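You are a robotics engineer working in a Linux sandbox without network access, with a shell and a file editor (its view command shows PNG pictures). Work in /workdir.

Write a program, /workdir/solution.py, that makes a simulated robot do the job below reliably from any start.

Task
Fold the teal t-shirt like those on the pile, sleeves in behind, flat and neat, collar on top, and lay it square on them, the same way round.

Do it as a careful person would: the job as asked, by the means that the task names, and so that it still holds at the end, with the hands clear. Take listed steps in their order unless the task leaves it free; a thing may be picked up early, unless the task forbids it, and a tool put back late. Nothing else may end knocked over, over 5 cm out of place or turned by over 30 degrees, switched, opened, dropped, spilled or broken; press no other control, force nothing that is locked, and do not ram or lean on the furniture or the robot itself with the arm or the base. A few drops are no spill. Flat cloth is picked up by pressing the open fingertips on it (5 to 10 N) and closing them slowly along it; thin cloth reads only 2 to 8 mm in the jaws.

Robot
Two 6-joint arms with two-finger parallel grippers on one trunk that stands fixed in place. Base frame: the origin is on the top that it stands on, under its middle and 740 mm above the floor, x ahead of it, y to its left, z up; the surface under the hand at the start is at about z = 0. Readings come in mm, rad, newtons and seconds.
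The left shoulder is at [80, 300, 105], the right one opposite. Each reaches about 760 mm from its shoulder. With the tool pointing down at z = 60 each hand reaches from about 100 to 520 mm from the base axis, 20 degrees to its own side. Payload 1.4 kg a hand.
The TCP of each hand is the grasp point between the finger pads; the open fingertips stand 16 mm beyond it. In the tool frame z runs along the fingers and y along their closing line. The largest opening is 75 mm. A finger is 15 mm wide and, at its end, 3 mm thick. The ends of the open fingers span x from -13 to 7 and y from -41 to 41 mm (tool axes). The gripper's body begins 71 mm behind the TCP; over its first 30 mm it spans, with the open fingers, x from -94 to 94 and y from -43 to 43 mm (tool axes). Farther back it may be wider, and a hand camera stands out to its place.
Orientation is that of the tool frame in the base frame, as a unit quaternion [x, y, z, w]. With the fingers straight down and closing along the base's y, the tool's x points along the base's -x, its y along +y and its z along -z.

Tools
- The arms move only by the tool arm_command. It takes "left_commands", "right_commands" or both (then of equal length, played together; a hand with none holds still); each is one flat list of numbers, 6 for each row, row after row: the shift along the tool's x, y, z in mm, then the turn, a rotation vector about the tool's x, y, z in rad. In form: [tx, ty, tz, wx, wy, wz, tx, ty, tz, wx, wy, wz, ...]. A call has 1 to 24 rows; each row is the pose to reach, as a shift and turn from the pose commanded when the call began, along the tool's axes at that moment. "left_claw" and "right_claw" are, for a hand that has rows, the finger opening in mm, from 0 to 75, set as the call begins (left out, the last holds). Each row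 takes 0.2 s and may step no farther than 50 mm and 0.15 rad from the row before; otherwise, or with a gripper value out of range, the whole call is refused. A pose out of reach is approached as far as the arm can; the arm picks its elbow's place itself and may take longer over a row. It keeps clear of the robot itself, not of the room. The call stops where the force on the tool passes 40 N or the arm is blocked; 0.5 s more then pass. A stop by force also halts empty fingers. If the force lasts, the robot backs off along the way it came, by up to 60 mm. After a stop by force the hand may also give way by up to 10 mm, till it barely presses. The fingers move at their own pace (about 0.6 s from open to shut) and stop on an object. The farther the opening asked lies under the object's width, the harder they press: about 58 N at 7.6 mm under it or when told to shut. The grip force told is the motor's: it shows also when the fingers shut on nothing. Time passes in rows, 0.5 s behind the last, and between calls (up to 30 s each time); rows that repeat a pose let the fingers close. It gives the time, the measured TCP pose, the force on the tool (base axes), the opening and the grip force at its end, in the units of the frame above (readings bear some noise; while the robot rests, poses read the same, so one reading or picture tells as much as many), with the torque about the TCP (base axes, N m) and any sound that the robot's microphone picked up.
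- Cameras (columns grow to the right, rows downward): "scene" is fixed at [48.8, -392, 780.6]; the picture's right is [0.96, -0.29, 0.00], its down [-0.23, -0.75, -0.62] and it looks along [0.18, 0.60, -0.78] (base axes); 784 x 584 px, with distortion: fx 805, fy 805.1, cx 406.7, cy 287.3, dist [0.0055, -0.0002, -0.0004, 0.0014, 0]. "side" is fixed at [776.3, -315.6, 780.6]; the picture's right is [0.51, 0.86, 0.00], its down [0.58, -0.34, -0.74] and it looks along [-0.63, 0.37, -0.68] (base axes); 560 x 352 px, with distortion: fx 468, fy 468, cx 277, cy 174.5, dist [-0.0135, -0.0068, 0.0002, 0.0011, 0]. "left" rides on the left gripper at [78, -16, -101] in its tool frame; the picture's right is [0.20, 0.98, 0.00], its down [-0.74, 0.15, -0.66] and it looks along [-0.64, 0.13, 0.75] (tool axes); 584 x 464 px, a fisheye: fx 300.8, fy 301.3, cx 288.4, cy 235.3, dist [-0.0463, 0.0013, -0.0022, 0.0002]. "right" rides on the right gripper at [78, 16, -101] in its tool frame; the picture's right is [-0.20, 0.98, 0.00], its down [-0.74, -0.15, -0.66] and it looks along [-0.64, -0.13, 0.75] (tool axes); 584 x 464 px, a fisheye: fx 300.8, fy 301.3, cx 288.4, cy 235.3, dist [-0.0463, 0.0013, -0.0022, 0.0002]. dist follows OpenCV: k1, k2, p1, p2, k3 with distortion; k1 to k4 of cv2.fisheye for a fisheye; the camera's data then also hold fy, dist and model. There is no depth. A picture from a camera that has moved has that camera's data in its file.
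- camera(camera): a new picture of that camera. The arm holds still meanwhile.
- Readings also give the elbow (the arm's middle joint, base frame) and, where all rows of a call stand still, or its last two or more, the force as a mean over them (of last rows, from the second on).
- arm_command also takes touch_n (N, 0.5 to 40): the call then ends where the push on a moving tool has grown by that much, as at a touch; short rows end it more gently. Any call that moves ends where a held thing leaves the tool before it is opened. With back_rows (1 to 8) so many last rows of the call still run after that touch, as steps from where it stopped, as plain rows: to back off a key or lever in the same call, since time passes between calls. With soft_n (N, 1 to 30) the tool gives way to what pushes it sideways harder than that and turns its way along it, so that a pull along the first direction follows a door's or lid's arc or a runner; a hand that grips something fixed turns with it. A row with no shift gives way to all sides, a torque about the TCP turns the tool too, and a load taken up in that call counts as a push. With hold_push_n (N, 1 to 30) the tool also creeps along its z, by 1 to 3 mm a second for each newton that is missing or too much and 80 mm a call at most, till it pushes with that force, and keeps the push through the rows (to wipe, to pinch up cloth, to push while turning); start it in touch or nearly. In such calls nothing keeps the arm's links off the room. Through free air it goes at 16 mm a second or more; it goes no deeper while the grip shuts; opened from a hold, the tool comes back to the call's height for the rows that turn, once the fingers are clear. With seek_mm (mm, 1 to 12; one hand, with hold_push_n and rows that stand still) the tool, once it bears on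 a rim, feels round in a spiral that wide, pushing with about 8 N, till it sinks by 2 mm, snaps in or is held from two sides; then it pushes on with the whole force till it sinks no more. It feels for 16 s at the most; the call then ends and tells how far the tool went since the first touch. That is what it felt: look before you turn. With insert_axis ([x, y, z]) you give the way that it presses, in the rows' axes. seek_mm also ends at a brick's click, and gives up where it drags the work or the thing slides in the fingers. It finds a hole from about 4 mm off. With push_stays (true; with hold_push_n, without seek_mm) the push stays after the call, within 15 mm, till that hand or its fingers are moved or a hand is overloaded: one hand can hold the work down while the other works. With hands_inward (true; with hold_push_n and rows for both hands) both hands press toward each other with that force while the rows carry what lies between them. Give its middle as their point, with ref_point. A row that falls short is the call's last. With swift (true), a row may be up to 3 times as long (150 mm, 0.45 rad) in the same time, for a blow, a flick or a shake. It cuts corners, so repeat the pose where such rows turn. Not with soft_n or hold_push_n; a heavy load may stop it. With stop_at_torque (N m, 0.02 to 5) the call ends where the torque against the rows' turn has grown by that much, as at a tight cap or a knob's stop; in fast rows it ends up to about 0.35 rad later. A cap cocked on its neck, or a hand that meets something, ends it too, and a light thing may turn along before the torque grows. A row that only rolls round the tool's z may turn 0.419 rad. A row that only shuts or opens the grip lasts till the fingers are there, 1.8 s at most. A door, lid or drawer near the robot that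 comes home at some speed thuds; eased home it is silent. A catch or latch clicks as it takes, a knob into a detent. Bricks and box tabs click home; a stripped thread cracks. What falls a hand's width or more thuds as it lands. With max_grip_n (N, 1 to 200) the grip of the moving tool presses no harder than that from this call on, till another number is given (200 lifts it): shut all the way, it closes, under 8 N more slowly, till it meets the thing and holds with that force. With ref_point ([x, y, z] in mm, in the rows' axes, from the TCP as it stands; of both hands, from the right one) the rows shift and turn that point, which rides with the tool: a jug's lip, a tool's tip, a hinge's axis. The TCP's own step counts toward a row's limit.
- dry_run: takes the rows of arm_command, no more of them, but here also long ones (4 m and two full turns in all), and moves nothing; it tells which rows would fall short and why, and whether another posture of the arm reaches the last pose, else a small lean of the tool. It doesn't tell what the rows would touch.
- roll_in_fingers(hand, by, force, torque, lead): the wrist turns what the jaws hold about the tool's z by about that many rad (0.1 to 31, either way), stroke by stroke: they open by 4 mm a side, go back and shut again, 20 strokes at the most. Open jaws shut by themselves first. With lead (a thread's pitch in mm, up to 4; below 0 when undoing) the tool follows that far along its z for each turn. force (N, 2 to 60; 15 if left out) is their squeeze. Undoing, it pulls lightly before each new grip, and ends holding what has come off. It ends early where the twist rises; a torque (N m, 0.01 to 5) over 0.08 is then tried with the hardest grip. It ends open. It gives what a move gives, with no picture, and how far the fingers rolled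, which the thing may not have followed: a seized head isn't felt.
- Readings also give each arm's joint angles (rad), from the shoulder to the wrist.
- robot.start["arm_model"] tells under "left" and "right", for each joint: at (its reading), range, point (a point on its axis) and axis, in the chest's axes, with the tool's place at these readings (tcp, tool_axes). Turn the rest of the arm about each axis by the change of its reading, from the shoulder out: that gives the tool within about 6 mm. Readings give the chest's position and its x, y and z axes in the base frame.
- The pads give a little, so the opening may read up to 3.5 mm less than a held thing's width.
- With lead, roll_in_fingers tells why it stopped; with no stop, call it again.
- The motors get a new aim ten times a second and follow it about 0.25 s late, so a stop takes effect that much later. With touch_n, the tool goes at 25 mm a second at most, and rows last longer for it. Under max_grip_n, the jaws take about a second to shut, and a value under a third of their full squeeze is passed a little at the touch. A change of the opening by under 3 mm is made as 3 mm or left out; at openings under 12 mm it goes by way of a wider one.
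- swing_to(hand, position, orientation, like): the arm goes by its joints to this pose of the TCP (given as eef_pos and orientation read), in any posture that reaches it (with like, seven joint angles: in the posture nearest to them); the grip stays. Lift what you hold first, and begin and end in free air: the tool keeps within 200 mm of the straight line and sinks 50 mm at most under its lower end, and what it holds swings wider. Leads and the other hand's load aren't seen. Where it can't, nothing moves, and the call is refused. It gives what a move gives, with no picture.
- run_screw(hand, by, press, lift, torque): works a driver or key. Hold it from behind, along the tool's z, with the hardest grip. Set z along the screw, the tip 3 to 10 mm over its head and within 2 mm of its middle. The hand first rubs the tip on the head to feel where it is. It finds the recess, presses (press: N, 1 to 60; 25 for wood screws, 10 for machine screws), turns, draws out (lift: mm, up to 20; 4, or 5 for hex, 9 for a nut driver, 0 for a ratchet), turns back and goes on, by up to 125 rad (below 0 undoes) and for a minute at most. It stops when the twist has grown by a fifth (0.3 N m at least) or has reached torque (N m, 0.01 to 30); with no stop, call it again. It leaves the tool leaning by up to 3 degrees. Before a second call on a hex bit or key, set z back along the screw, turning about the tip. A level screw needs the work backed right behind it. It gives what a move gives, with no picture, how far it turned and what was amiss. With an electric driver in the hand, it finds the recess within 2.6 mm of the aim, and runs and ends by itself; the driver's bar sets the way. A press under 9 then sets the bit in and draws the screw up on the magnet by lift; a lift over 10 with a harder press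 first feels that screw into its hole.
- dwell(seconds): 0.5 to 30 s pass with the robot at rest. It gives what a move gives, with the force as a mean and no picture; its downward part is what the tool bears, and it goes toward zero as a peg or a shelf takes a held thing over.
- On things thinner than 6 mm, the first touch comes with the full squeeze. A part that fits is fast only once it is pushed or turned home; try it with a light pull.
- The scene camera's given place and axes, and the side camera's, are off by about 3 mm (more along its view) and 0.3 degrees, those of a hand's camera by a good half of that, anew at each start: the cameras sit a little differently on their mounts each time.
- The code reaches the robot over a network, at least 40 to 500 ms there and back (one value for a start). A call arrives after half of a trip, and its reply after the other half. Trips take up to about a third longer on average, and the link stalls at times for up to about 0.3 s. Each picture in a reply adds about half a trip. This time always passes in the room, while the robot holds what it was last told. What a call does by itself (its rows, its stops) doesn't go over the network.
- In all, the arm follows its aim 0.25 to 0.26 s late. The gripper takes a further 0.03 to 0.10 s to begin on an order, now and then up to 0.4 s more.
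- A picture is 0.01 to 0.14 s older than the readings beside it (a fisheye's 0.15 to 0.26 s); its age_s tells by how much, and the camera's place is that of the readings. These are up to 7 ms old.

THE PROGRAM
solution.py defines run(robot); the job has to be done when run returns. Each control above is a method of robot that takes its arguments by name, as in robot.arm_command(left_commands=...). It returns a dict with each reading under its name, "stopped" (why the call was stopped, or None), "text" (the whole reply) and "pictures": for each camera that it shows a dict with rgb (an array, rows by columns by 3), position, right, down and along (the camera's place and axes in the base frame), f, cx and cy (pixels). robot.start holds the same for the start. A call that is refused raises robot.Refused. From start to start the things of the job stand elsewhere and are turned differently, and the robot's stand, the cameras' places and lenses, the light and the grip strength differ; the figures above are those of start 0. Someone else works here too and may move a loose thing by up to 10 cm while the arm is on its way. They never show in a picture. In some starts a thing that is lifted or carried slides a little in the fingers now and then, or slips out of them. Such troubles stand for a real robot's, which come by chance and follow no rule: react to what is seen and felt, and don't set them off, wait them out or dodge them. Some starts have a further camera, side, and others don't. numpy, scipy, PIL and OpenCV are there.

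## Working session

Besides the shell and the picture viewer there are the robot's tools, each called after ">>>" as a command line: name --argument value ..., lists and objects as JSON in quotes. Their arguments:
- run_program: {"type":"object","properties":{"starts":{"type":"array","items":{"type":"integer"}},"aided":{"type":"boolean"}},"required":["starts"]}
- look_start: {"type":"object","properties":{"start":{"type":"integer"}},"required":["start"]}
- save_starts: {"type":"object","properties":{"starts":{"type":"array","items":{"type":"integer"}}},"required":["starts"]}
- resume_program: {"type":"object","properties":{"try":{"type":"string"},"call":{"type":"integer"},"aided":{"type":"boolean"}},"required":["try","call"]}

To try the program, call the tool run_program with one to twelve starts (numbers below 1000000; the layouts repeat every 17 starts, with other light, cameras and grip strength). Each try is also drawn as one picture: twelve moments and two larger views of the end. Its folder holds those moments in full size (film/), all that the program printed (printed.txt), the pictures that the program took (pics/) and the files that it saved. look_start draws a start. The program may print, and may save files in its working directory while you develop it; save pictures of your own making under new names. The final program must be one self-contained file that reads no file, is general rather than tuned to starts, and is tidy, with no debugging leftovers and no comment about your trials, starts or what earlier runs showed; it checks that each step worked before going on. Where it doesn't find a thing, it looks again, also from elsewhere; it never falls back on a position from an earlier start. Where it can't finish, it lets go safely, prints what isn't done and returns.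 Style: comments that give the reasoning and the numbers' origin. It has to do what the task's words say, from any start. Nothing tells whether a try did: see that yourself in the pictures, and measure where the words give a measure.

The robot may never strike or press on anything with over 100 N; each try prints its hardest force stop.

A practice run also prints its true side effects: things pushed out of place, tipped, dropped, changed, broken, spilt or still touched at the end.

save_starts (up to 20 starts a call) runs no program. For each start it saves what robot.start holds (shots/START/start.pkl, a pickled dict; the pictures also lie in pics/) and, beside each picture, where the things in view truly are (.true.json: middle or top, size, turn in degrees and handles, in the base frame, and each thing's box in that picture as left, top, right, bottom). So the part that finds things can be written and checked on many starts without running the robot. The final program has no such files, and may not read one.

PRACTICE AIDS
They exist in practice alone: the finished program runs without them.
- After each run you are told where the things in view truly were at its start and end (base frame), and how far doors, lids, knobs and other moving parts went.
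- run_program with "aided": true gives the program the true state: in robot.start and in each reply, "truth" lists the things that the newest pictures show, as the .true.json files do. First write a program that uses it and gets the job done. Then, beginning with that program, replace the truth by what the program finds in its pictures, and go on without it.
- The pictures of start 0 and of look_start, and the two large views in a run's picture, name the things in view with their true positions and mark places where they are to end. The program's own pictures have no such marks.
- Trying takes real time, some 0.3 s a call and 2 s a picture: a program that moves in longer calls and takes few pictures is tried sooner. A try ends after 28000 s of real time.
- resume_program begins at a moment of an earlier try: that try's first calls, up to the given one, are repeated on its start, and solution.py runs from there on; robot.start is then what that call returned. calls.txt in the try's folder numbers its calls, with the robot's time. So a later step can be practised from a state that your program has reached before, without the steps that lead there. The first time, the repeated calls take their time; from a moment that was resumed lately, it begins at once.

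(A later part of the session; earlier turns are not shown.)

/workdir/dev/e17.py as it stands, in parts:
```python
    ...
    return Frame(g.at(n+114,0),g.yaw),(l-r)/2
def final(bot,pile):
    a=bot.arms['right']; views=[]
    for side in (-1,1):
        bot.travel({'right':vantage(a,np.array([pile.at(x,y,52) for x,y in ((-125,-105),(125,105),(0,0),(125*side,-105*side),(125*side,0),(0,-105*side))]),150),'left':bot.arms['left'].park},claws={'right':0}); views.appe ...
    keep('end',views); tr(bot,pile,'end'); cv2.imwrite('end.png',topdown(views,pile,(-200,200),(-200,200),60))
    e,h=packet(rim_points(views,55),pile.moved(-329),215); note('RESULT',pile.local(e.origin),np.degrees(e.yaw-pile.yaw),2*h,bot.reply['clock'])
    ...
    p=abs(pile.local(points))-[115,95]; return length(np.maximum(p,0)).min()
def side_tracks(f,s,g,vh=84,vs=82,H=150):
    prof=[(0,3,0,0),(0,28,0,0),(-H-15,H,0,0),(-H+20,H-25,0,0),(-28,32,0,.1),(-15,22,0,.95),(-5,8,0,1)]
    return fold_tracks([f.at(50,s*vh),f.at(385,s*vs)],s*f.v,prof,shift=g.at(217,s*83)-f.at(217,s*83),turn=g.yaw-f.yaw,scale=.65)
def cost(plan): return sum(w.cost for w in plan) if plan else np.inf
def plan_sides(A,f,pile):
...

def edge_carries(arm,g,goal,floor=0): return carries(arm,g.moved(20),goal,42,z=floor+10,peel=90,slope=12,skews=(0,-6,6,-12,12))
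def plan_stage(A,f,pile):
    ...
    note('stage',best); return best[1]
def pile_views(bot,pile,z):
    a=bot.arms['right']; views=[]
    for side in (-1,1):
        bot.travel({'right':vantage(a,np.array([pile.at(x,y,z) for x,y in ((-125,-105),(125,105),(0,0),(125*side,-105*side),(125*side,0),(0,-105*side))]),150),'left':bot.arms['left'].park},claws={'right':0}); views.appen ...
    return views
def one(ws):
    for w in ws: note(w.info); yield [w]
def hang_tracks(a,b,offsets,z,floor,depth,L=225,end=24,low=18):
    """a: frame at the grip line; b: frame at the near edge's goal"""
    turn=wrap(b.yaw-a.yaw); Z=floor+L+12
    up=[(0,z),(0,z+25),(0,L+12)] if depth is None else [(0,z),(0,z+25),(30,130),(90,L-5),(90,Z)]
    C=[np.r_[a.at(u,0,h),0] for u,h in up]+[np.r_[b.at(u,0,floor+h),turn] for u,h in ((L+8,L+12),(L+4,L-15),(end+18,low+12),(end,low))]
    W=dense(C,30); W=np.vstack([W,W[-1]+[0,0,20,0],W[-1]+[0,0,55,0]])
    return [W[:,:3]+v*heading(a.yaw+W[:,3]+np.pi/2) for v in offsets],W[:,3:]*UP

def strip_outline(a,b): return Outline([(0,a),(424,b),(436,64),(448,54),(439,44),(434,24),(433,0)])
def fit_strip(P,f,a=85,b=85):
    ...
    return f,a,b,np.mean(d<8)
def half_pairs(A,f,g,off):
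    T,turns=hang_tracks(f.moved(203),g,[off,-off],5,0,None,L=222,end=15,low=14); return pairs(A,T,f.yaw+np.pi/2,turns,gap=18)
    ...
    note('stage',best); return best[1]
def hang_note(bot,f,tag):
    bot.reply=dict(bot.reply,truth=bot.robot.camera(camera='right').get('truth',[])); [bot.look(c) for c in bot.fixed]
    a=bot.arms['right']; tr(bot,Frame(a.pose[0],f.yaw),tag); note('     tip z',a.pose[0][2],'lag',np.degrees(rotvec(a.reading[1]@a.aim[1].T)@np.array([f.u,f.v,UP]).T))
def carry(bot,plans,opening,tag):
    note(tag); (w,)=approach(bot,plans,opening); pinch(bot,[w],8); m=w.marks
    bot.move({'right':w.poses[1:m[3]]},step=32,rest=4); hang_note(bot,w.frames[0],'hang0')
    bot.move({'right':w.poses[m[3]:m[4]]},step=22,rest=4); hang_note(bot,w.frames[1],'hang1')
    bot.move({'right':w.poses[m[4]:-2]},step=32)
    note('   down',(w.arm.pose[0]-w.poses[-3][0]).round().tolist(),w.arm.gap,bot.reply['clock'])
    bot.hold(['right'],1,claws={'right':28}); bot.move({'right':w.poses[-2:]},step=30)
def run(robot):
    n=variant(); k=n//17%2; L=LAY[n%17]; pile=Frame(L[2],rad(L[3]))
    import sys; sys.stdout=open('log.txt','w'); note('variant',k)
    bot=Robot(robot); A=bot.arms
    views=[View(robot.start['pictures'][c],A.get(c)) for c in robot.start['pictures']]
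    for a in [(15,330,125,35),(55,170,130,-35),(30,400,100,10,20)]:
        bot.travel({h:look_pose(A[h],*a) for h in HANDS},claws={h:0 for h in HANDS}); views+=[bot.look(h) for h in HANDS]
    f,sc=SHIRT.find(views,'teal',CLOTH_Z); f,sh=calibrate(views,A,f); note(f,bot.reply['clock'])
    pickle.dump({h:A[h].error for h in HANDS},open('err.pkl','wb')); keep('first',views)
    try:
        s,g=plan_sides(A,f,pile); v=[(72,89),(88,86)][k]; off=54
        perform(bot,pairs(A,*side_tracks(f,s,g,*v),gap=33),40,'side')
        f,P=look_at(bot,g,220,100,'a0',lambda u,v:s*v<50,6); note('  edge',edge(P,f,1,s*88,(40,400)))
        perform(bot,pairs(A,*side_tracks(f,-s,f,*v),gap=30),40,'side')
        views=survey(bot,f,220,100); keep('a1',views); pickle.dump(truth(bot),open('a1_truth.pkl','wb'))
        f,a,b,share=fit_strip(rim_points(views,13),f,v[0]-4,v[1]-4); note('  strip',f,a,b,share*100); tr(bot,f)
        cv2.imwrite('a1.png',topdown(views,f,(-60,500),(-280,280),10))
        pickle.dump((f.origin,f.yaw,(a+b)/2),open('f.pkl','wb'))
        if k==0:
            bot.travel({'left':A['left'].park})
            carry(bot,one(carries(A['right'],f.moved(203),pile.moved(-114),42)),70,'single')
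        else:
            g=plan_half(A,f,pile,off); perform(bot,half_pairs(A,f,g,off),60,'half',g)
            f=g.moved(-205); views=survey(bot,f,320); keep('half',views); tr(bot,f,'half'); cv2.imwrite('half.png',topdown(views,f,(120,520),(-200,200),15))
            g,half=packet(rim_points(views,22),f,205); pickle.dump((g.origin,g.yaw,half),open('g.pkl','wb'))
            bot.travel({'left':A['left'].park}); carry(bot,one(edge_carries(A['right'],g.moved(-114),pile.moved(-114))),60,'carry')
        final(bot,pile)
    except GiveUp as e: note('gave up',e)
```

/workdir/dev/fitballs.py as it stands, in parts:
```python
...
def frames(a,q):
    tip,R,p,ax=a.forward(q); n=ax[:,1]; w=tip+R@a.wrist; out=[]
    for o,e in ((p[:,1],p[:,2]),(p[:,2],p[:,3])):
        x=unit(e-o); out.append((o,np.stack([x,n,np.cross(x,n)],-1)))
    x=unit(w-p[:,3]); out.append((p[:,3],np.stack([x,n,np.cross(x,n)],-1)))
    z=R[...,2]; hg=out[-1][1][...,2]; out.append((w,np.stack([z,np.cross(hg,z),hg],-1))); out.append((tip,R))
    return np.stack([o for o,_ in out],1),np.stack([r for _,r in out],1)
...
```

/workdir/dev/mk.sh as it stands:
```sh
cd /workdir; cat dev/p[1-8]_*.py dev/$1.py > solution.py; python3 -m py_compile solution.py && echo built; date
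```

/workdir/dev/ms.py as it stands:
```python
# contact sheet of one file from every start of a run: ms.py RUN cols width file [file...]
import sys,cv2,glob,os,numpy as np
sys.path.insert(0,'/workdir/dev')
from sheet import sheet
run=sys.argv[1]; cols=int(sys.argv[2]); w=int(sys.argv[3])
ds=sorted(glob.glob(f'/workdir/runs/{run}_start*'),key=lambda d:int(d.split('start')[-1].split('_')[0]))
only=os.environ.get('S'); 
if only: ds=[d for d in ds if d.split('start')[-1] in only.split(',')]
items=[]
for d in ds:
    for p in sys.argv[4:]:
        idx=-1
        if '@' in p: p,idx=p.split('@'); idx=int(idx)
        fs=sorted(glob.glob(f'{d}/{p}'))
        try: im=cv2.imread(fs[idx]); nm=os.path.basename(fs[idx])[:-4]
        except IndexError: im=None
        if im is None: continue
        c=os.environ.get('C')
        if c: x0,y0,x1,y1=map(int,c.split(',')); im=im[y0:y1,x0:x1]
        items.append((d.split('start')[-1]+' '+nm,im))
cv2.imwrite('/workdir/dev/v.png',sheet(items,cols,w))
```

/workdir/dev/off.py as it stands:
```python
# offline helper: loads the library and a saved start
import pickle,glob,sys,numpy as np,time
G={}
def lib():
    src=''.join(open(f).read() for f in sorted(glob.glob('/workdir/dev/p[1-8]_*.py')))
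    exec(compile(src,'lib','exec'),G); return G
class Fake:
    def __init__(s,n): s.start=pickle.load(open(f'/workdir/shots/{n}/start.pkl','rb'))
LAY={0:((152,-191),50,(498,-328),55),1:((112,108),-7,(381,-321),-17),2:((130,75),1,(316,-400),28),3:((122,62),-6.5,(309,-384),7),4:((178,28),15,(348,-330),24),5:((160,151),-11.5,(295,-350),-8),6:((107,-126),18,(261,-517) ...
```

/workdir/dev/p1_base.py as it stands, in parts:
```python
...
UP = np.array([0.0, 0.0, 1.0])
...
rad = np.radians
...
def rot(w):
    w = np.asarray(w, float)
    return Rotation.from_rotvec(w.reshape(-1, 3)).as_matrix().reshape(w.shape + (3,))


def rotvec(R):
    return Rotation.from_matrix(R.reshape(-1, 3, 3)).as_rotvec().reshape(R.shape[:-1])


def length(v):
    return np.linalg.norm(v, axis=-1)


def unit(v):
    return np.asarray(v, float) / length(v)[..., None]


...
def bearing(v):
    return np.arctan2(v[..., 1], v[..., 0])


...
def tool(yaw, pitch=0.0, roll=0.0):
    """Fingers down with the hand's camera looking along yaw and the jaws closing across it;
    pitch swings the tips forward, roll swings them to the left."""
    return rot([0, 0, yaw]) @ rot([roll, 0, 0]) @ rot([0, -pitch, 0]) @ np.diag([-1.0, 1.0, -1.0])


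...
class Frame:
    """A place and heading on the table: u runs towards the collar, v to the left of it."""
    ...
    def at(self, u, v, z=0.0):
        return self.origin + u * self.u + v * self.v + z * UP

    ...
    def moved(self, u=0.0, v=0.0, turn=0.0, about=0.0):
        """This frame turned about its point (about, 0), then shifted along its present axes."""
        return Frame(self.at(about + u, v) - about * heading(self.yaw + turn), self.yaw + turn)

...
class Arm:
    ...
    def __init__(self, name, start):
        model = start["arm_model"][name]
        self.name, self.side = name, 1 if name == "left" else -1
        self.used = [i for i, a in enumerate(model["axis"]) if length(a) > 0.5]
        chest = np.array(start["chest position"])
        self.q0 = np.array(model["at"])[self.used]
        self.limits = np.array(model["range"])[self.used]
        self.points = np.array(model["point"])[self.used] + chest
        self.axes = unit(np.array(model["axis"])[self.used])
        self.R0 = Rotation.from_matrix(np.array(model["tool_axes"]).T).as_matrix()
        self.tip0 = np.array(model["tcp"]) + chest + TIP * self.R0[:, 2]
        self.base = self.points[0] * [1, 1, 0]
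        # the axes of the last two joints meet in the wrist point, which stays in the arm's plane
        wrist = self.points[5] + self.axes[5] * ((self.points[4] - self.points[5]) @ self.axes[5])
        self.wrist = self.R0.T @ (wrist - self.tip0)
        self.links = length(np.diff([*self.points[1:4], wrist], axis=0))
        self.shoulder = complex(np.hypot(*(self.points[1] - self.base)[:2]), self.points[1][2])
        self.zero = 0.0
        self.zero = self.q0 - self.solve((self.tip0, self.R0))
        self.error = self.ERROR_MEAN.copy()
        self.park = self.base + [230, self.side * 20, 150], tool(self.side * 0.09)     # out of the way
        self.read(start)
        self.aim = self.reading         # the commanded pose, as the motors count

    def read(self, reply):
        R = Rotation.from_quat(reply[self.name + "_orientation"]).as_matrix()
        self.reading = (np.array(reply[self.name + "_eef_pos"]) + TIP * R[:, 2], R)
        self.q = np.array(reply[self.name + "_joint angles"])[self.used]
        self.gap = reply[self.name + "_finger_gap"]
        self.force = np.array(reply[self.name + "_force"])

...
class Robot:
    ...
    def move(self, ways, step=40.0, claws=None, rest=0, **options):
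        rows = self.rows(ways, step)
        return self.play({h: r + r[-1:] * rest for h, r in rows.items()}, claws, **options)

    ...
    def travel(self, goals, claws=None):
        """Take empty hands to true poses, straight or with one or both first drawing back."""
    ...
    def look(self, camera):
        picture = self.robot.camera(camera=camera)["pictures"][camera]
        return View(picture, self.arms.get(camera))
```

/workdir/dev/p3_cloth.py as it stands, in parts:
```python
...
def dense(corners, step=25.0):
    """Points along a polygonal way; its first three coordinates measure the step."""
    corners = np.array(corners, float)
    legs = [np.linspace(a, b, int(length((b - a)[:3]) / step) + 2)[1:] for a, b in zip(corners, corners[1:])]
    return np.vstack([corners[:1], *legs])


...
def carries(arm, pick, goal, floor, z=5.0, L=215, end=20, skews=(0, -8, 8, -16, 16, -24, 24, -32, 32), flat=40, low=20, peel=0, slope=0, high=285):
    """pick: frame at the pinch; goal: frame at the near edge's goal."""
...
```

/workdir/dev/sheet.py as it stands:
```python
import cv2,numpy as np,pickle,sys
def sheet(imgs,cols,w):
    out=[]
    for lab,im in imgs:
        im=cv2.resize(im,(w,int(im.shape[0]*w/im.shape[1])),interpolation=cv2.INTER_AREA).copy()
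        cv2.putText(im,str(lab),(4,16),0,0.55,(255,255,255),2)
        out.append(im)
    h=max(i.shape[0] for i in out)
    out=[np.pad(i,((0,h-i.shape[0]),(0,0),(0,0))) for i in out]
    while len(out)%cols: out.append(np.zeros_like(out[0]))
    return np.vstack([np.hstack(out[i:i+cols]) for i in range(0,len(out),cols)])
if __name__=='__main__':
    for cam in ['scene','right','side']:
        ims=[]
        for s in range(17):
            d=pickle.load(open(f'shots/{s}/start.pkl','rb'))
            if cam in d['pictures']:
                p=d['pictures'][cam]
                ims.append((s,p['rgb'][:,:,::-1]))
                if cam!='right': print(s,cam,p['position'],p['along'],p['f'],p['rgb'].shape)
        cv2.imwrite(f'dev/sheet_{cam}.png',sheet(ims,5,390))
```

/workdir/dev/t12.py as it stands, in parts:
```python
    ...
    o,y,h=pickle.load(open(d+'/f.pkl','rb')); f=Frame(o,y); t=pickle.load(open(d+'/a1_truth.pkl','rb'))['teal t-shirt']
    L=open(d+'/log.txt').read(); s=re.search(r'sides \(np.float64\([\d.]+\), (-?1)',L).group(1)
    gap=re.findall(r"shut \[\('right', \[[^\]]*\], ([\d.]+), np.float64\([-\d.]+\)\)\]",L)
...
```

```bash
cd /workdir; ls runs/020_start362/pics | head -60 | tr '\n' ' '; cd dev; python3 - <<'E'
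import cv2,glob
from sheet import sheet
items=[]
for n in (362,366,345):
    fs=sorted(glob.glob(f'/workdir/runs/020_start{n}/pics/*left.png')+glob.glob(f'/workdir/runs/020_start{n}/pics/*right.png'))
    for f in fs[8:12]: items.append((f'{n} '+f.split('/')[-1],cv2.imread(f)[:330]))
cv2.imwrite('v.png',sheet(items,4,480))
E
```

```text
000_left.json 000_left.png 000_right.json 000_right.png 000_scene.json 000_scene.png 000_side.json 000_side.png 002_left.json 002_left.png 003_right.json 003_right.png 005_left.json 005_left.png 006_right.json 006_right.png 009_left.json 009_left.png 010_right.json 010_right.png 023_left.json 023_left.png 025_right.json 025_right.png 037_left.json 037_left.png 039_right.json 039_right.png 047_scene.json 047_scene.png 048_side.json 048_side.png 054_left.json 054_left.png 057_right.json 057_right.png 065_right.json 065_right.png 066_scene.json 066_scene.png 067_side.json 067_side.png 071_right.json 071_right.png 072_scene.json 072_scene.png 073_side.json 073_side.png 080_right.json 080_right.png 082_right.json 082_right.png 
```

View /workdir/dev/v.png

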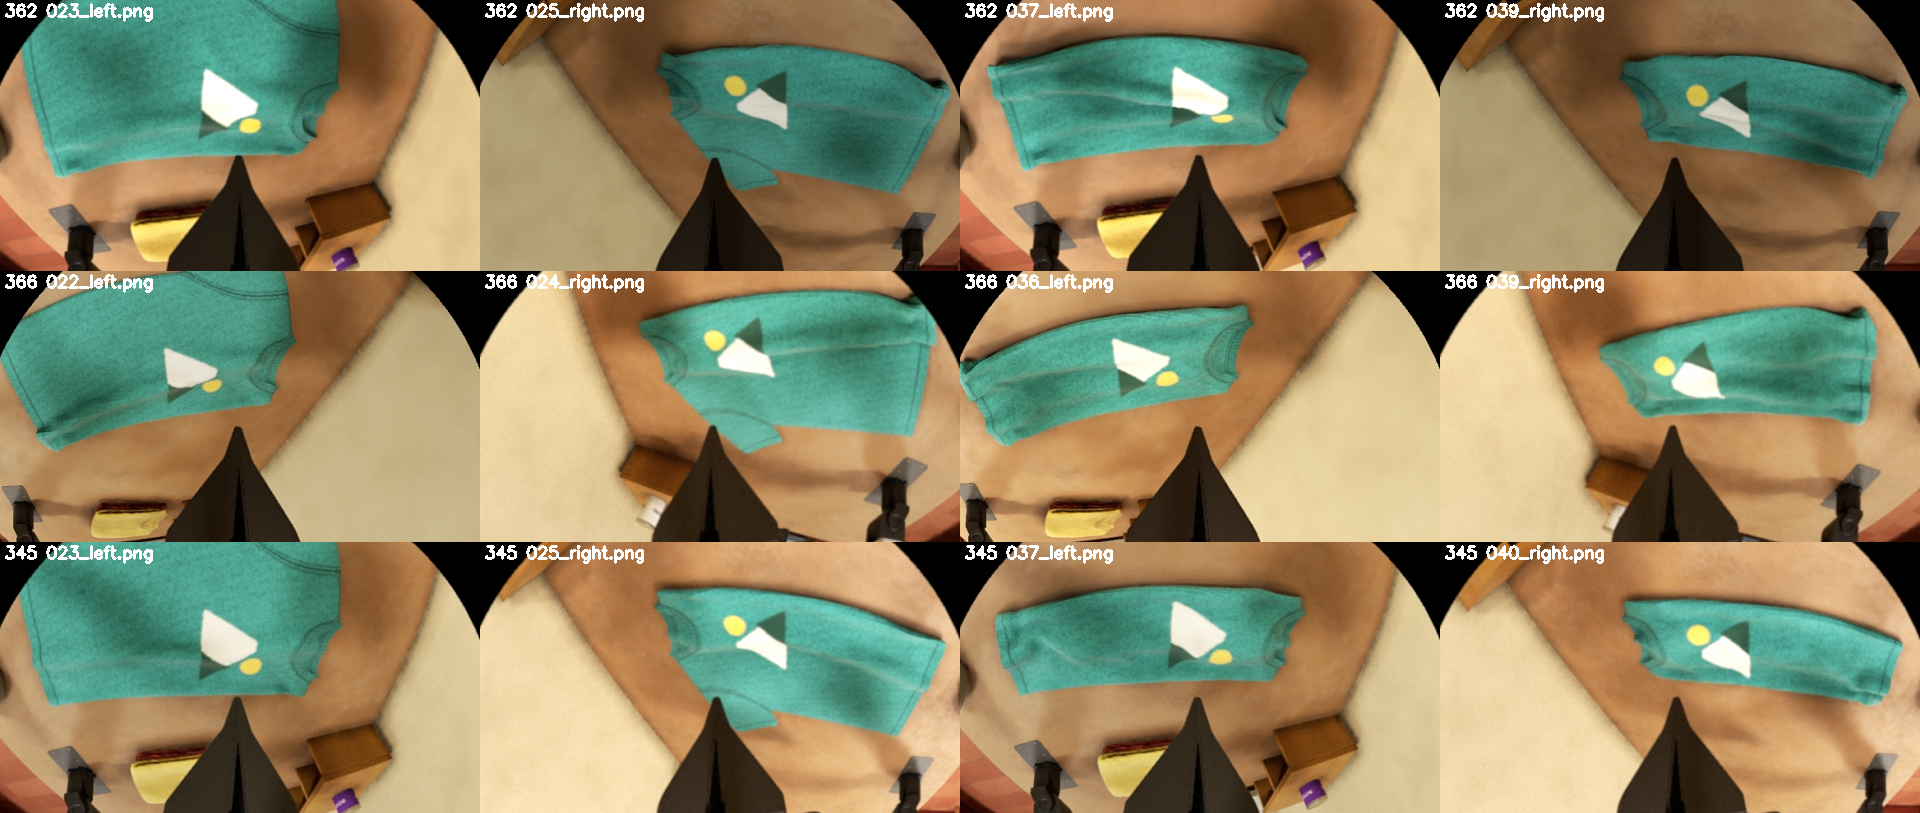

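```bash
cd /workdir/dev; python3 - <<'E'
s=open('p1_base.py').read()
s=s.replace("self.park = self.base + [230, self.side * 20, 150], tool(self.side * 0.09)     # out of the way","self.park = self.base + [230, self.side * 20, 150], tool(self.side * 0.09, 0.25)     # out of the way")
open('p1_base.py','w').write(s)
s=open('e17.py').read()
a=s.index('def side_tracks'); b=s.index('def cost(')
new='''PROF={
 0:[(0,3,0,3,0,0),(0,28,0,28,0,0),(-135,105,-175,150,0,0),(-125,88,-160,125,0,0),(-55,34,-60,42,0,.1),(-20,20,-20,22,0,.95),(0,8,0,8,0,1)],
 1:[(0,3,0,3,0,0),(0,28,0,28,0,0),(-120,105,-170,150,-15,0),(-105,85,-145,125,-25,0),(-48,36,-52,42,-25,.1),(-20,20,-20,22,-25,.95),(-3,10,-3,10,-25,1)],
 2:[(0,3,0,3,0,0),(0,28,0,28,0,0),(-107,107,-165,150,0,0),(-85,91,-130,125,0,0),(-18,31,-28,32,0,.1),(20,20,20,20,0,.95),(30,8,30,8,0,1)],
 3:[(0,3,0,3,0,0),(0,28,0,28,0,0),(-120,105,-170,150,0,0),(-105,56,-125,75,0,0),(-45,44,-50,50,0,.1),(-8,22,-8,22,0,.95),(8,8,8,8,0,1)]}
K=[0]
def fold_tracks(ends,out,profile,shift,turn):
    middle,half=(ends[0]+ends[1])/2*[1,1,0],(ends[1]-ends[0])/2
    far=length(shift)+abs(turn)*200+1e-3
    way=dense([(s,share*far,z,tilt,s0,z0) for s0,z0,s,z,tilt,share in profile],28)
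    s,share,z,tilt,s0,z0=way.T[...,None]
    spin=rot(share/far*turn*UP)
    near=s0*out+z0*UP+half-np.sqrt((2*length(half))**2-(s-s0)**2-(z-z0)**2)*unit(half)
    tracks=[middle+share/far*shift+(spin@p[...,None])[...,0] for p in (near,s*out+z*UP+half)]
    turns=rotvec(spin@rot(-rad(tilt)*np.cross(UP,out)))
    back=rot(turns[-1])@UP
    tracks=[np.vstack([t,t[-1]+15*back,t[-1]+40*back+15*UP]) for t in tracks]
    return tracks,bearing(half),np.vstack([turns,turns[-1],turns[-1]])
def side_tracks(f,s,g,vh=80,vs=92):
    return fold_tracks([f.at(50,s*vh),f.at(385,s*vs)],s*f.v,PROF[K[0]],shift=g.at(217,s*83)-f.at(217,s*83),turn=g.yaw-f.yaw)
'''
s=s[:a]+new+s[b:]
a=s.index('def edge_carries'); b=s.index('def pile_views'); s=s[:a]+s[b:]
a=s.index('def hang_tracks'); b=s.index('def strip_outline'); s=s[:a]+s[b:]
a=s.index('def half_pairs'); b=s.index('def hang_note'); s=s[:a]+s[b:]
s=s.replace("k=n//17%2;","k=K[0]=n//17%4;").replace("v=[(72,89),(88,86)][k]; off=54","v=(80,92)")
a=s.index("        if k==0:"); b=s.index("        final(bot,pile)")
s=s[:a]+"        bot.travel({'left':A['left'].park})\n        carry(bot,one(carries(A['right'],f.moved(203),pile.moved(-114),42)),70,'single')\n"+s[b:]
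s=s.replace("    bot.move({'right':w.poses[1:m[3]]},step=32,rest=4); hang_note(bot,w.frames[0],'hang0')\n    bot.move({'right':w.poses[m[3]:m[4]]},step=22,rest=4); hang_note(bot,w.frames[1],'hang1')","    bot.move({'right':w.poses[1:m[3]]},step=32,rest=2); bot.look('scene')\n    bot.move({'right':w.poses[m[3]:m[4]]},step=22,rest=3)")
open('e18.py','w').write(s)
E
sh mk.sh e18; python3 - <<'E'
import sys; sys.path.insert(0,'/workdir/dev')
from off import *
G=lib(); exec(open('/workdir/dev/e18.py').read(),G)
globals().update(G)
K[0]=1; f=Frame((0,0),0); T,l,t=side_tracks(f,1,f); print(T[0].round()[[0,3,8,-3,-1]], (rot(t[-3])@-UP).round(2))
E
python3 mock.py 408 415 417 425 432 434 442 449 451 459 466 468
```

```text
built
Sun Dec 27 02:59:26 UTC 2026
[[ 50.  80.   3.]
 [ 50.  50.  47.]
 [ 55. -25.  95.]
 [ 50.  77.  10.]
 [ 50.  94.  61.]] [-0.   -0.42 -0.91]
408 clock 78 calls 31 []
415 clock 68 calls 30 []
417 clock 76 calls 31 []
425 clock 80 calls 31 []
432 clock 68 calls 30 []
434 clock 76 calls 31 []
442 clock 78 calls 31 []
449 clock 68 calls 30 []
451 clock 76 calls 31 []
459 clock 79 calls 31 []
466 clock 68 calls 30 []
468 clock 76 calls 31 []
```

>>> run_program --starts '[408,415,417,425,432,434,442,449,451,459,466,468]' --aided true

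```text
start 408: the program ran to its end; ended at 97 s after 47 calls; force stops 0; side effects: none; picture: runs/021_start408/film.png
truly, at the start (base frame, mm): teal t-shirt middle [302.0, -14.0, 2.0], its own corners (two of the hem, then the upper outer ends) [[25.0, -83.0, 2.0], [279.0, -299.0, 2.0], [568.0, -90.0, 3.0], [183.0, 236.0, 3.0]], the middle of its top edge [433.0, 140.0, 2.0], 100% lying open; folded yellow t-shirt middle [498.0, -328.0, 31.0], turned -35.0 degrees; folded red t-shirt middle [507.0, -318.0, 10.0], turned -37.0 degrees; starch tin middle [177.0, 559.0, 159.0], turned -45.0 degrees
truly, at the end (base frame, mm): teal t-shirt middle [497.0, -329.0, 59.0], its own corners (two of the hem, then the upper outer ends) [[531.0, -279.0, 49.0], [526.0, -287.0, 51.0], [508.0, -232.0, 56.0], [546.0, -288.0, 50.0]], the middle of its top edge [570.0, -241.0, 42.0], 27% lying open; folded yellow t-shirt middle [498.0, -328.0, 31.0], turned -35.0 degrees; folded red t-shirt middle [507.0, -318.0, 10.0], turned -37.0 degrees; starch tin middle [177.0, 559.0, 159.0], turned -45.0 degrees; soap tin middle [85.0, 651.0, 139.0], turned -45.0 degrees

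start 415: the program ran to its end; ended at 91 s after 46 calls; force stops 0; side effects: none; picture: runs/021_start415/film.png
truly, at the start (base frame, mm): teal t-shirt middle [353.0, 84.0, 2.0], its own corners (two of the hem, then the upper outer ends) [[89.0, -23.0, 2.0], [364.0, -193.0, 7.0], [628.0, 45.0, 3.0], [202.0, 316.0, 2.0]], the middle of its top edge [462.0, 255.0, 2.0], 100% lying open; folded yellow t-shirt middle [423.0, -302.0, 31.0], turned -16.0 degrees; folded red t-shirt middle [435.0, -297.0, 10.0], turned -18.0 degrees; starch tin middle [177.0, 559.0, 159.0], turned -45.0 degrees
truly, at the end (base frame, mm): teal t-shirt middle [414.0, -309.0, 59.0], its own corners (two of the hem, then the upper outer ends) [[428.0, -249.0, 48.0], [440.0, -252.0, 47.0], [443.0, -249.0, 47.0], [458.0, -253.0, 60.0]], the middle of its top edge [449.0, -203.0, 43.0], 27% lying open; folded yellow t-shirt middle [423.0, -302.0, 31.0], turned -16.0 degrees; folded red t-shirt middle [435.0, -297.0, 10.0], turned -18.0 degrees; starch tin middle [177.0, 559.0, 159.0], turned -45.0 degrees; soap tin middle [85.0, 651.0, 139.0], turned -45.0 degrees

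start 417: the program ran to its end; ended at 110 s after 47 calls; force stops 0; side effects: none; picture: runs/021_start417/film.png
truly, at the start (base frame, mm): teal t-shirt middle [377.0, 86.0, 2.0], its own corners (two of the hem, then the upper outer ends) [[105.0, 173.0, 2.0], [208.0, -144.0, 2.0], [563.0, -119.0, 3.0], [408.0, 361.0, 3.0]], the middle of its top edge [570.0, 148.0, 2.0], 100% lying open; folded yellow t-shirt middle [365.0, -392.0, 31.0], turned -100.0 degrees; folded red t-shirt middle [373.0, -406.0, 10.0], turned -102.0 degrees; button tin middle [620.0, -460.0, 146.0], turned -90.0 degrees; starch tin middle [620.0, 520.0, 159.0], turned -90.0 degrees; soap tin middle [620.0, 650.0, 139.0], turned -90.0 degrees
truly, at the end (base frame, mm): teal t-shirt middle [351.0, -385.0, 58.0], its own corners (two of the hem, then the upper outer ends) [[390.0, -388.0, 47.0], [392.0, -402.0, 56.0], [423.0, -386.0, 43.0], [415.0, -424.0, 46.0]], the middle of its top edge [482.0, -400.0, 43.0], 29% lying open; folded yellow t-shirt middle [364.0, -392.0, 31.0], turned -100.0 degrees; folded red t-shirt middle [373.0, -406.0, 10.0], turned -102.0 degrees; button tin middle [620.0, -460.0, 146.0], turned -90.0 degrees; starch tin middle [620.0, 520.0, 159.0], turned -90.0 degrees

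start 425: the program ran to its end; ended at 99 s after 47 calls; force stops 0; side effects: none; picture: runs/021_start425/film.png
truly, at the start (base frame, mm): teal t-shirt middle [302.0, -14.0, 2.0], its own corners (two of the hem, then the upper outer ends) [[25.0, -83.0, 2.0], [279.0, -299.0, 2.0], [568.0, -90.0, 3.0], [183.0, 236.0, 3.0]], the middle of its top edge [433.0, 140.0, 2.0], 100% lying open; folded yellow t-shirt middle [498.0, -328.0, 31.0], turned -35.0 degrees; folded red t-shirt middle [507.0, -318.0, 10.0], turned -37.0 degrees; starch tin middle [177.0, 559.0, 159.0], turned -45.0 degrees
truly, at the end (base frame, mm): teal t-shirt middle [492.0, -333.0, 59.0], its own corners (two of the hem, then the upper outer ends) [[525.0, -268.0, 54.0], [519.0, -280.0, 55.0], [504.0, -261.0, 60.0], [551.0, -298.0, 50.0]], the middle of its top edge [569.0, -240.0, 43.0], 25% lying open; folded yellow t-shirt middle [498.0, -328.0, 31.0], turned -35.0 degrees; folded red t-shirt middle [507.0, -318.0, 10.0], turned -37.0 degrees; starch tin middle [177.0, 559.0, 159.0], turned -45.0 degrees; soap tin middle [85.0, 651.0, 139.0], turned -45.0 degrees

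start 432: the program ran to its end; ended at 91 s after 46 calls; force stops 0; side effects: none; picture: runs/021_start432/film.png
truly, at the start (base frame, mm): teal t-shirt middle [353.0, 84.0, 2.0], its own corners (two of the hem, then the upper outer ends) [[89.0, -23.0, 2.0], [364.0, -193.0, 7.0], [628.0, 45.0, 3.0], [202.0, 316.0, 2.0]], the middle of its top edge [462.0, 255.0, 2.0], 100% lying open; folded yellow t-shirt middle [423.0, -302.0, 31.0], turned -16.0 degrees; folded red t-shirt middle [435.0, -297.0, 10.0], turned -18.0 degrees; starch tin middle [177.0, 559.0, 159.0], turned -45.0 degrees
truly, at the end (base frame, mm): teal t-shirt middle [418.0, -315.0, 59.0], its own corners (two of the hem, then the upper outer ends) [[403.0, -244.0, 47.0], [418.0, -239.0, 48.0], [406.0, -241.0, 58.0], [494.0, -278.0, 52.0]], the middle of its top edge [464.0, -212.0, 45.0], 27% lying open; folded yellow t-shirt middle [423.0, -302.0, 31.0], turned -16.0 degrees; folded red t-shirt middle [435.0, -297.0, 10.0], turned -18.0 degrees; starch tin middle [177.0, 559.0, 159.0], turned -45.0 degrees; soap tin middle [85.0, 651.0, 139.0], turned -45.0 degrees

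start 434: the program ran to its end; ended at 106 s after 47 calls; force stops 0; side effects: none; picture: runs/021_start434/film.png
truly, at the start (base frame, mm): teal t-shirt middle [377.0, 86.0, 2.0], its own corners (two of the hem, then the upper outer ends) [[105.0, 173.0, 2.0], [208.0, -144.0, 2.0], [563.0, -119.0, 3.0], [408.0, 361.0, 3.0]], the middle of its top edge [570.0, 148.0, 2.0], 100% lying open; folded yellow t-shirt middle [365.0, -392.0, 31.0], turned -100.0 degrees; folded red t-shirt middle [373.0, -406.0, 10.0], turned -102.0 degrees; button tin middle [620.0, -460.0, 146.0], turned -90.0 degrees; starch tin middle [620.0, 520.0, 159.0], turned -90.0 degrees; soap tin middle [620.0, 650.0, 139.0], turned -90.0 degrees
truly, at the end (base frame, mm): teal t-shirt middle [363.0, -398.0, 60.0], its own corners (two of the hem, then the upper outer ends) [[409.0, -417.0, 43.0], [413.0, -428.0, 61.0], [418.0, -377.0, 65.0], [492.0, -370.0, 27.0]], the middle of its top edge [460.0, -442.0, 59.0], 28% lying open; folded yellow t-shirt middle [364.0, -392.0, 31.0], turned -100.0 degrees; folded red t-shirt middle [373.0, -406.0, 10.0], turned -102.0 degrees; button tin middle [620.0, -460.0, 146.0], turned -90.0 degrees

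start 442: the program ran to its end; ended at 107 s after 47 calls; force stops 0; side effects: none; picture: runs/021_start442/film.png
truly, at the start (base frame, mm): teal t-shirt middle [302.0, -14.0, 2.0], its own corners (two of the hem, then the upper outer ends) [[25.0, -83.0, 2.0], [279.0, -299.0, 2.0], [568.0, -90.0, 3.0], [183.0, 236.0, 3.0]], the middle of its top edge [433.0, 140.0, 2.0], 100% lying open; folded yellow t-shirt middle [498.0, -328.0, 31.0], turned -35.0 degrees; folded red t-shirt middle [507.0, -318.0, 10.0], turned -37.0 degrees; starch tin middle [177.0, 559.0, 159.0], turned -45.0 degrees
truly, at the end (base frame, mm): teal t-shirt middle [503.0, -326.0, 58.0], its own corners (two of the hem, then the upper outer ends) [[540.0, -282.0, 50.0], [558.0, -289.0, 54.0], [511.0, -232.0, 49.0], [554.0, -259.0, 43.0]], the middle of its top edge [586.0, -248.0, 40.0], 27% lying open; folded yellow t-shirt middle [498.0, -328.0, 31.0], turned -35.0 degrees; folded red t-shirt middle [507.0, -318.0, 10.0], turned -37.0 degrees; starch tin middle [177.0, 559.0, 159.0], turned -45.0 degrees; soap tin middle [85.0, 651.0, 139.0], turned -45.0 degrees

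start 449: the program ran to its end; ended at 107 s after 46 calls; force stops 0; side effects: none; picture: runs/021_start449/film.png
truly, at the start (base frame, mm): teal t-shirt middle [353.0, 84.0, 2.0], its own corners (two of the hem, then the upper outer ends) [[89.0, -23.0, 2.0], [364.0, -193.0, 7.0], [628.0, 45.0, 3.0], [202.0, 316.0, 2.0]], the middle of its top edge [462.0, 255.0, 2.0], 100% lying open; folded yellow t-shirt middle [423.0, -302.0, 31.0], turned -16.0 degrees; folded red t-shirt middle [435.0, -297.0, 10.0], turned -18.0 degrees; starch tin middle [177.0, 559.0, 159.0], turned -45.0 degrees
truly, at the end (base frame, mm): teal t-shirt middle [418.0, -303.0, 60.0], its own corners (two of the hem, then the upper outer ends) [[424.0, -242.0, 54.0], [461.0, -277.0, 43.0], [443.0, -223.0, 46.0], [455.0, -260.0, 63.0]], the middle of its top edge [458.0, -211.0, 43.0], 26% lying open; folded yellow t-shirt middle [423.0, -302.0, 31.0], turned -16.0 degrees; folded red t-shirt middle [435.0, -297.0, 10.0], turned -18.0 degrees; starch tin middle [177.0, 559.0, 159.0], turned -45.0 degrees; soap tin middle [85.0, 651.0, 139.0], turned -45.0 degrees

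start 451: the program ran to its end; ended at 98 s after 47 calls; force stops 0; side effects: none; picture: runs/021_start451/film.png
truly, at the start (base frame, mm): teal t-shirt middle [377.0, 86.0, 2.0], its own corners (two of the hem, then the upper outer ends) [[105.0, 173.0, 2.0], [208.0, -144.0, 2.0], [563.0, -119.0, 3.0], [408.0, 361.0, 3.0]], the middle of its top edge [570.0, 148.0, 2.0], 100% lying open; folded yellow t-shirt middle [365.0, -392.0, 31.0], turned -100.0 degrees; folded red t-shirt middle [373.0, -406.0, 10.0], turned -102.0 degrees; button tin middle [620.0, -460.0, 146.0], turned -90.0 degrees; starch tin middle [620.0, 520.0, 159.0], turned -90.0 degrees; soap tin middle [620.0, 650.0, 139.0], turned -90.0 degrees
truly, at the end (base frame, mm): teal t-shirt middle [369.0, -397.0, 56.0], its own corners (two of the hem, then the upper outer ends) [[431.0, -433.0, 43.0], [422.0, -444.0, 50.0], [434.0, -457.0, 44.0], [427.0, -353.0, 42.0]], the middle of its top edge [473.0, -418.0, 53.0], 32% lying open; folded yellow t-shirt middle [364.0, -392.0, 31.0], turned -100.0 degrees; folded red t-shirt middle [373.0, -406.0, 10.0], turned -102.0 degrees; button tin middle [620.0, -460.0, 146.0], turned -90.0 degrees; starch tin middle [620.0, 520.0, 159.0], turned -90.0 degrees

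start 459: the program ran to its end; ended at 103 s after 47 calls; force stops 0; side effects: none; picture: runs/021_start459/film.png
truly, at the start (base frame, mm): teal t-shirt middle [302.0, -14.0, 2.0], its own corners (two of the hem, then the upper outer ends) [[25.0, -83.0, 2.0], [279.0, -299.0, 2.0], [568.0, -90.0, 3.0], [183.0, 236.0, 3.0]], the middle of its top edge [433.0, 140.0, 2.0], 100% lying open; folded yellow t-shirt middle [498.0, -328.0, 31.0], turned -35.0 degrees; folded red t-shirt middle [507.0, -318.0, 10.0], turned -37.0 degrees; starch tin middle [177.0, 559.0, 159.0], turned -45.0 degrees
truly, at the end (base frame, mm): teal t-shirt middle [500.0, -329.0, 56.0], its own corners (two of the hem, then the upper outer ends) [[519.0, -271.0, 46.0], [547.0, -290.0, 47.0], [521.0, -236.0, 54.0], [546.0, -270.0, 43.0]], the middle of its top edge [584.0, -241.0, 34.0], 28% lying open; folded yellow t-shirt middle [498.0, -328.0, 31.0], turned -35.0 degrees; folded red t-shirt middle [507.0, -318.0, 10.0], turned -37.0 degrees; starch tin middle [177.0, 559.0, 159.0], turned -45.0 degrees; soap tin middle [85.0, 651.0, 139.0], turned -45.0 degrees

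start 466: the program ran to its end; ended at 97 s after 46 calls; force stops 0; side effects: none; picture: runs/021_start466/film.png
truly, at the start (base frame, mm): teal t-shirt middle [353.0, 84.0, 2.0], its own corners (two of the hem, then the upper outer ends) [[89.0, -23.0, 2.0], [364.0, -193.0, 7.0], [628.0, 45.0, 3.0], [202.0, 316.0, 2.0]], the middle of its top edge [462.0, 255.0, 2.0], 100% lying open; folded yellow t-shirt middle [423.0, -302.0, 31.0], turned -16.0 degrees; folded red t-shirt middle [435.0, -297.0, 10.0], turned -18.0 degrees; starch tin middle [177.0, 559.0, 159.0], turned -45.0 degrees
truly, at the end (base frame, mm): teal t-shirt middle [414.0, -305.0, 60.0], its own corners (two of the hem, then the upper outer ends) [[420.0, -242.0, 56.0], [446.0, -263.0, 43.0], [469.0, -201.0, 43.0], [461.0, -264.0, 74.0]], the middle of its top edge [419.0, -196.0, 67.0], 27% lying open; folded yellow t-shirt middle [423.0, -302.0, 31.0], turned -16.0 degrees; folded red t-shirt middle [435.0, -297.0, 10.0], turned -18.0 degrees; starch tin middle [177.0, 559.0, 159.0], turned -45.0 degrees; soap tin middle [85.0, 651.0, 139.0], turned -45.0 degrees

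start 468: the program ran to its end; ended at 102 s after 47 calls; force stops 0; side effects: none; picture: runs/021_start468/film.png
truly, at the start (base frame, mm): teal t-shirt middle [377.0, 86.0, 2.0], its own corners (two of the hem, then the upper outer ends) [[105.0, 173.0, 2.0], [208.0, -144.0, 2.0], [563.0, -119.0, 3.0], [408.0, 361.0, 3.0]], the middle of its top edge [570.0, 148.0, 2.0], 100% lying open; folded yellow t-shirt middle [365.0, -392.0, 31.0], turned -100.0 degrees; folded red t-shirt middle [373.0, -406.0, 10.0], turned -102.0 degrees; button tin middle [620.0, -460.0, 146.0], turned -90.0 degrees; starch tin middle [620.0, 520.0, 159.0], turned -90.0 degrees; soap tin middle [620.0, 650.0, 139.0], turned -90.0 degrees
truly, at the end (base frame, mm): teal t-shirt middle [345.0, -401.0, 58.0], its own corners (two of the hem, then the upper outer ends) [[433.0, -368.0, 51.0], [400.0, -410.0, 45.0], [405.0, -415.0, 44.0], [400.0, -428.0, 60.0]], the middle of its top edge [452.0, -438.0, 43.0], 27% lying open; folded yellow t-shirt middle [364.0, -392.0, 31.0], turned -100.0 degrees; folded red t-shirt middle [373.0, -406.0, 10.0], turned -102.0 degrees; button tin middle [620.0, -460.0, 146.0], turned -90.0 degrees; starch tin middle [620.0, 520.0, 159.0], turned -90.0 degrees
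```

```bash
cd /workdir; for d in runs/021_start*; do n=${d##*start}; echo "== $n L$((n%17)) $(grep variant $d/log.txt) $(grep sides $d/log.txt | sed 's/np.float64//;s/([0-9.]*)//')"; grep -A1 -E "seen|strip" $d/log.txt | grep -v '^--' | cut -c1-130; grep -A3 -E "^single" $d/log.txt | grep -E "shut" | cut -c1-110; grep -E "cut short|RESULT" $d/log.txt; done; cd dev; python3 ms.py 021 6 320 a1.png end.png
```

```text
== 408 L0 variant 0 sides (, 1, (120, -163, 49.7 deg), 40, 0)
  seen (112, -154, 49.3 deg) 0.8
   own   [[4, -7], [1, -170], [345, -253], [370, -7]] z [2, 2, 7, 1] neck [429  -5] top 22.0 open 0.8
  strip (117, -173, 49.8 deg) 70.6 92.3 92.6
   own   [[17, -2], [28, 4], [384, 36], [376, -8]] z [2, 6, 14, 1] neck [434  -4] top 26.0 open 0.5
   shut [('right', [-2.0, -3.0, 4.0], 4.0, np.float64(12.1))]
RESULT [3.9 0.9] 3.2 169.9 96.3
== 415 L7 variant 0 sides (, -1, (230, -114, 57.9 deg), 0, 0)
  seen (252, -121, 58.4 deg) 0.9
   own   [[0, 169], [6, 4], [363, -58], [346, 253]] z [2, 1, 1, 2] neck [430   0] top 20.0 open 0.8
  strip (241, -118, 58.1 deg) 73.9 88.8 89.0
   own   [[15, 28], [16, -6], [369, -65], [370, -24]] z [7, 2, 1, 9] neck [433   3] top 29.0 open 0.5
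   shut [('right', [-2.0, 0.0, 1.0], 4.8, np.float64(8.2))]
RESULT [-6.4  3. ] 5.0 172.2 90.9
== 417 L9 variant 0 sides (, -1, (161, 11, 17.8 deg), 0, 0)
  seen (167, -9, 16.5 deg) 1.0
   own   [[-3, 169], [7, -2], [374, -2], [342, 263]] z [2, 2, 1, 2] neck [428  21] top 21.0 open 0.8
  strip (156, -3, 16.8 deg) 70.8 87.4 87.6
   own   [[16, 9], [25, -7], [385, -13], [378, -18]] z [2, 2, 1, 10] neck [439  13] top 28.0 open 0.5
   shut [('right', [-5.0, -2.0, -0.0], 6.9, np.float64(9.4))]
RESULT [-11.6   5.4] 4.0 167.5 109.8
== 425 L0 variant 1 sides (, 1, (153, -184, 59.7 deg), 40, 10)
  seen (139, -179, 60.3 deg) 0.8
   own   [[8, -5], [-1, -167], [343, -258], [361, -19]] z [2, 2, 3, 1] neck [431  -8] top 21.0 open 0.8
  strip (151, -186, 60.7 deg) 78.6 82.9 87.4
   own   [[9, 7], [6, -3], [366, 17], [363, -19]] z [2, 2, 5, 1] neck [428 -11] top 27.0 open 0.5
   shut [('right', [1.0, 0.0, 2.0], 6.5, np.float64(10.4))]
RESULT [1.3 1. ] -1.3 171.4 98.4
== 432 L7 variant 1 sides (, -1, (228, -109, 57.9 deg), 0, 0)
  seen (249, -117, 57.9 deg) 1.0
   own   [[-1, 161], [13, -14], [366, 7], [346, 251]] z [2, 2, 1, 2] neck [430   0] top 23.0 open 0.8
  strip (238, -101, 57.5 deg) 66.4 89.4 85.2
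   own   [[1, -1], [9, -10], [362, 0], [354, -55]] z [6, 2, 1, 5] neck [422  -7] top 32.0 open 0.4
   shut [('right', [-4.0, -0.0, 4.0], 6.8, np.float64(10.6))]
RESULT [-1.5  6.5] 0.9 185.1 90.8
== 434 L9 variant 1 sides (, -1, (158, 17, 17.7 deg), 0, 0)
  seen (167, 0, 17.1 deg) 0.9
   own   [[-7, 159], [4, 1], [372, -15], [338, 255]] z [2, 2, 1, 2] neck [428  14] top 25.0 open 0.7
  strip (167, 2, 19.0 deg) 78.1 89.7 78.8
   own   [[4, 11], [16, 2], [376, -28], [365, -13]] z [2, 1, 1, 13] neck [430   4] top 29.0 open 0.5
   shut [('right', [1.0, 1.0, -0.0], 6.8, np.float64(10.2))]
RESULT [-9.4 -5.3] 6.2 166.5 105.4
== 442 L0 variant 2 sides (, 1, (149, -185, 59.6 deg), 40, 10)
  seen (113, -154, 58.5 deg) 0.9
   own   [[5, -2], [-3, -170], [345, -253], [357, -51]] z [2, 2, 2, 1] neck [426   2] top 22.0 open 0.8
  strip (139, -188, 59.0 deg) 73.0 96.1 87.0
   own   [[20, 18], [27, 0], [379, 49], [373, -42]] z [2, 2, 5, 1] neck [435  -8] top 24.0 open 0.5
   shut [('right', [-2.0, -4.0, 2.0], 4.3, np.float64(9.9))]
RESULT [ 3.2 -2. ] 5.5 182.4 107.0
== 449 L7 variant 2 sides (, -1, (228, -110, 57.8 deg), 0, 0)
  seen (271, -136, 57.9 deg) 1.0
   own   [[-1, 164], [8, -3], [362, 48], [345, 252]] z [2, 2, 5, 2] neck [429   1] top 20.0 open 0.8
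  strip (246, -113, 58.9 deg) 81.0 87.7 88.6
   own   [[0, 9], [5, -20], [353, 49], [359, -9]] z [2, 2, 1, 7] neck [423   4] top 28.0 open 0.5
   shut [('right', [-3.0, 1.0, 2.0], 6.1, np.float64(9.3))]
RESULT [-2.3  1.6] -1.5 174.1 106.0
== 451 L9 variant 2 sides (, -1, (157, 15, 17.8 deg), 0, 0)
  seen (172, -25, 17.4 deg) 1.0
   own   [[-1, 163], [8, -2], [377, -17], [344, 253]] z [2, 1, 1, 3] neck [430  12] top 21.0 open 0.8
  strip (161, 3, 17.9 deg) 90.2 98.8 75.6
   own   [[9, 35], [17, -28], [382, -51], [365, -31]] z [2, 1, 1, 20] neck [433   6] top 26.0 open 0.5
   shut [('right', [5.0, 1.0, -3.0], 4.4, np.float64(8.5))]
RESULT [-0.4  3.7] 1.7 214.7 97.8
== 459 L0 variant 3 sides (, 1, (120, -165, 49.6 deg), 40, 0)
  seen (102, -151, 49.2 deg) 0.8
   own   [[7, -4], [3, -167], [348, -254], [375, -9]] z [2, 2, 4, 1] neck [433  -7] top 20.0 open 0.8
  strip (109, -174, 49.5 deg) 72.6 91.4 93.0
   own   [[18, 6], [23, -4], [383, 30], [384, -4]] z [2, 2, 5, 1] neck [439  -2] top 25.0 open 0.5
   shut [('right', [-1.0, -3.0, 2.0], 4.7, np.float64(11.1))]
RESULT [ 1.8 -4.5] -2.4 178.9 102.4
== 466 L7 variant 3 sides (, -1, (229, -109, 57.7 deg), 0, 0)
  seen (252, -120, 57.1 deg) 1.0
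   own   [[-1, 165], [7, 1], [361, -29], [343, 253]] z [2, 2, 1, 2] neck [430   3] top 19.0 open 0.8
  strip (243, -109, 56.8 deg) 74.7 91.8 89.2
   own   [[1, 4], [7, -5], [355, -39], [362, -18]] z [4, 2, 1, 8] neck [424  -3] top 28.0 open 0.5
   shut [('right', [-3.0, -0.0, 1.0], 4.4, np.float64(8.5))]
RESULT [-3.8  7.2] 1.8 187.4 96.7
== 468 L9 variant 3 sides (, -1, (159, 16, 17.8 deg), 0, 0)
  seen (163, -0, 15.7 deg) 0.9
   own   [[-3, 160], [10, -4], [380, -15], [340, 256]] z [2, 2, 1, 2] neck [432   7] top 19.0 open 0.8
  strip (165, 16, 16.1 deg) 83.5 87.0 86.8
   own   [[-4, 32], [8, -16], [367, -14], [354, 3]] z [2, 1, 1, 12] neck [425  12] top 28.0 open 0.5
   shut [('right', [4.0, -0.0, -3.0], 4.6, np.float64(8.6))]
RESULT [-7.5 -3.1] -3.9 192.0 101.5
```

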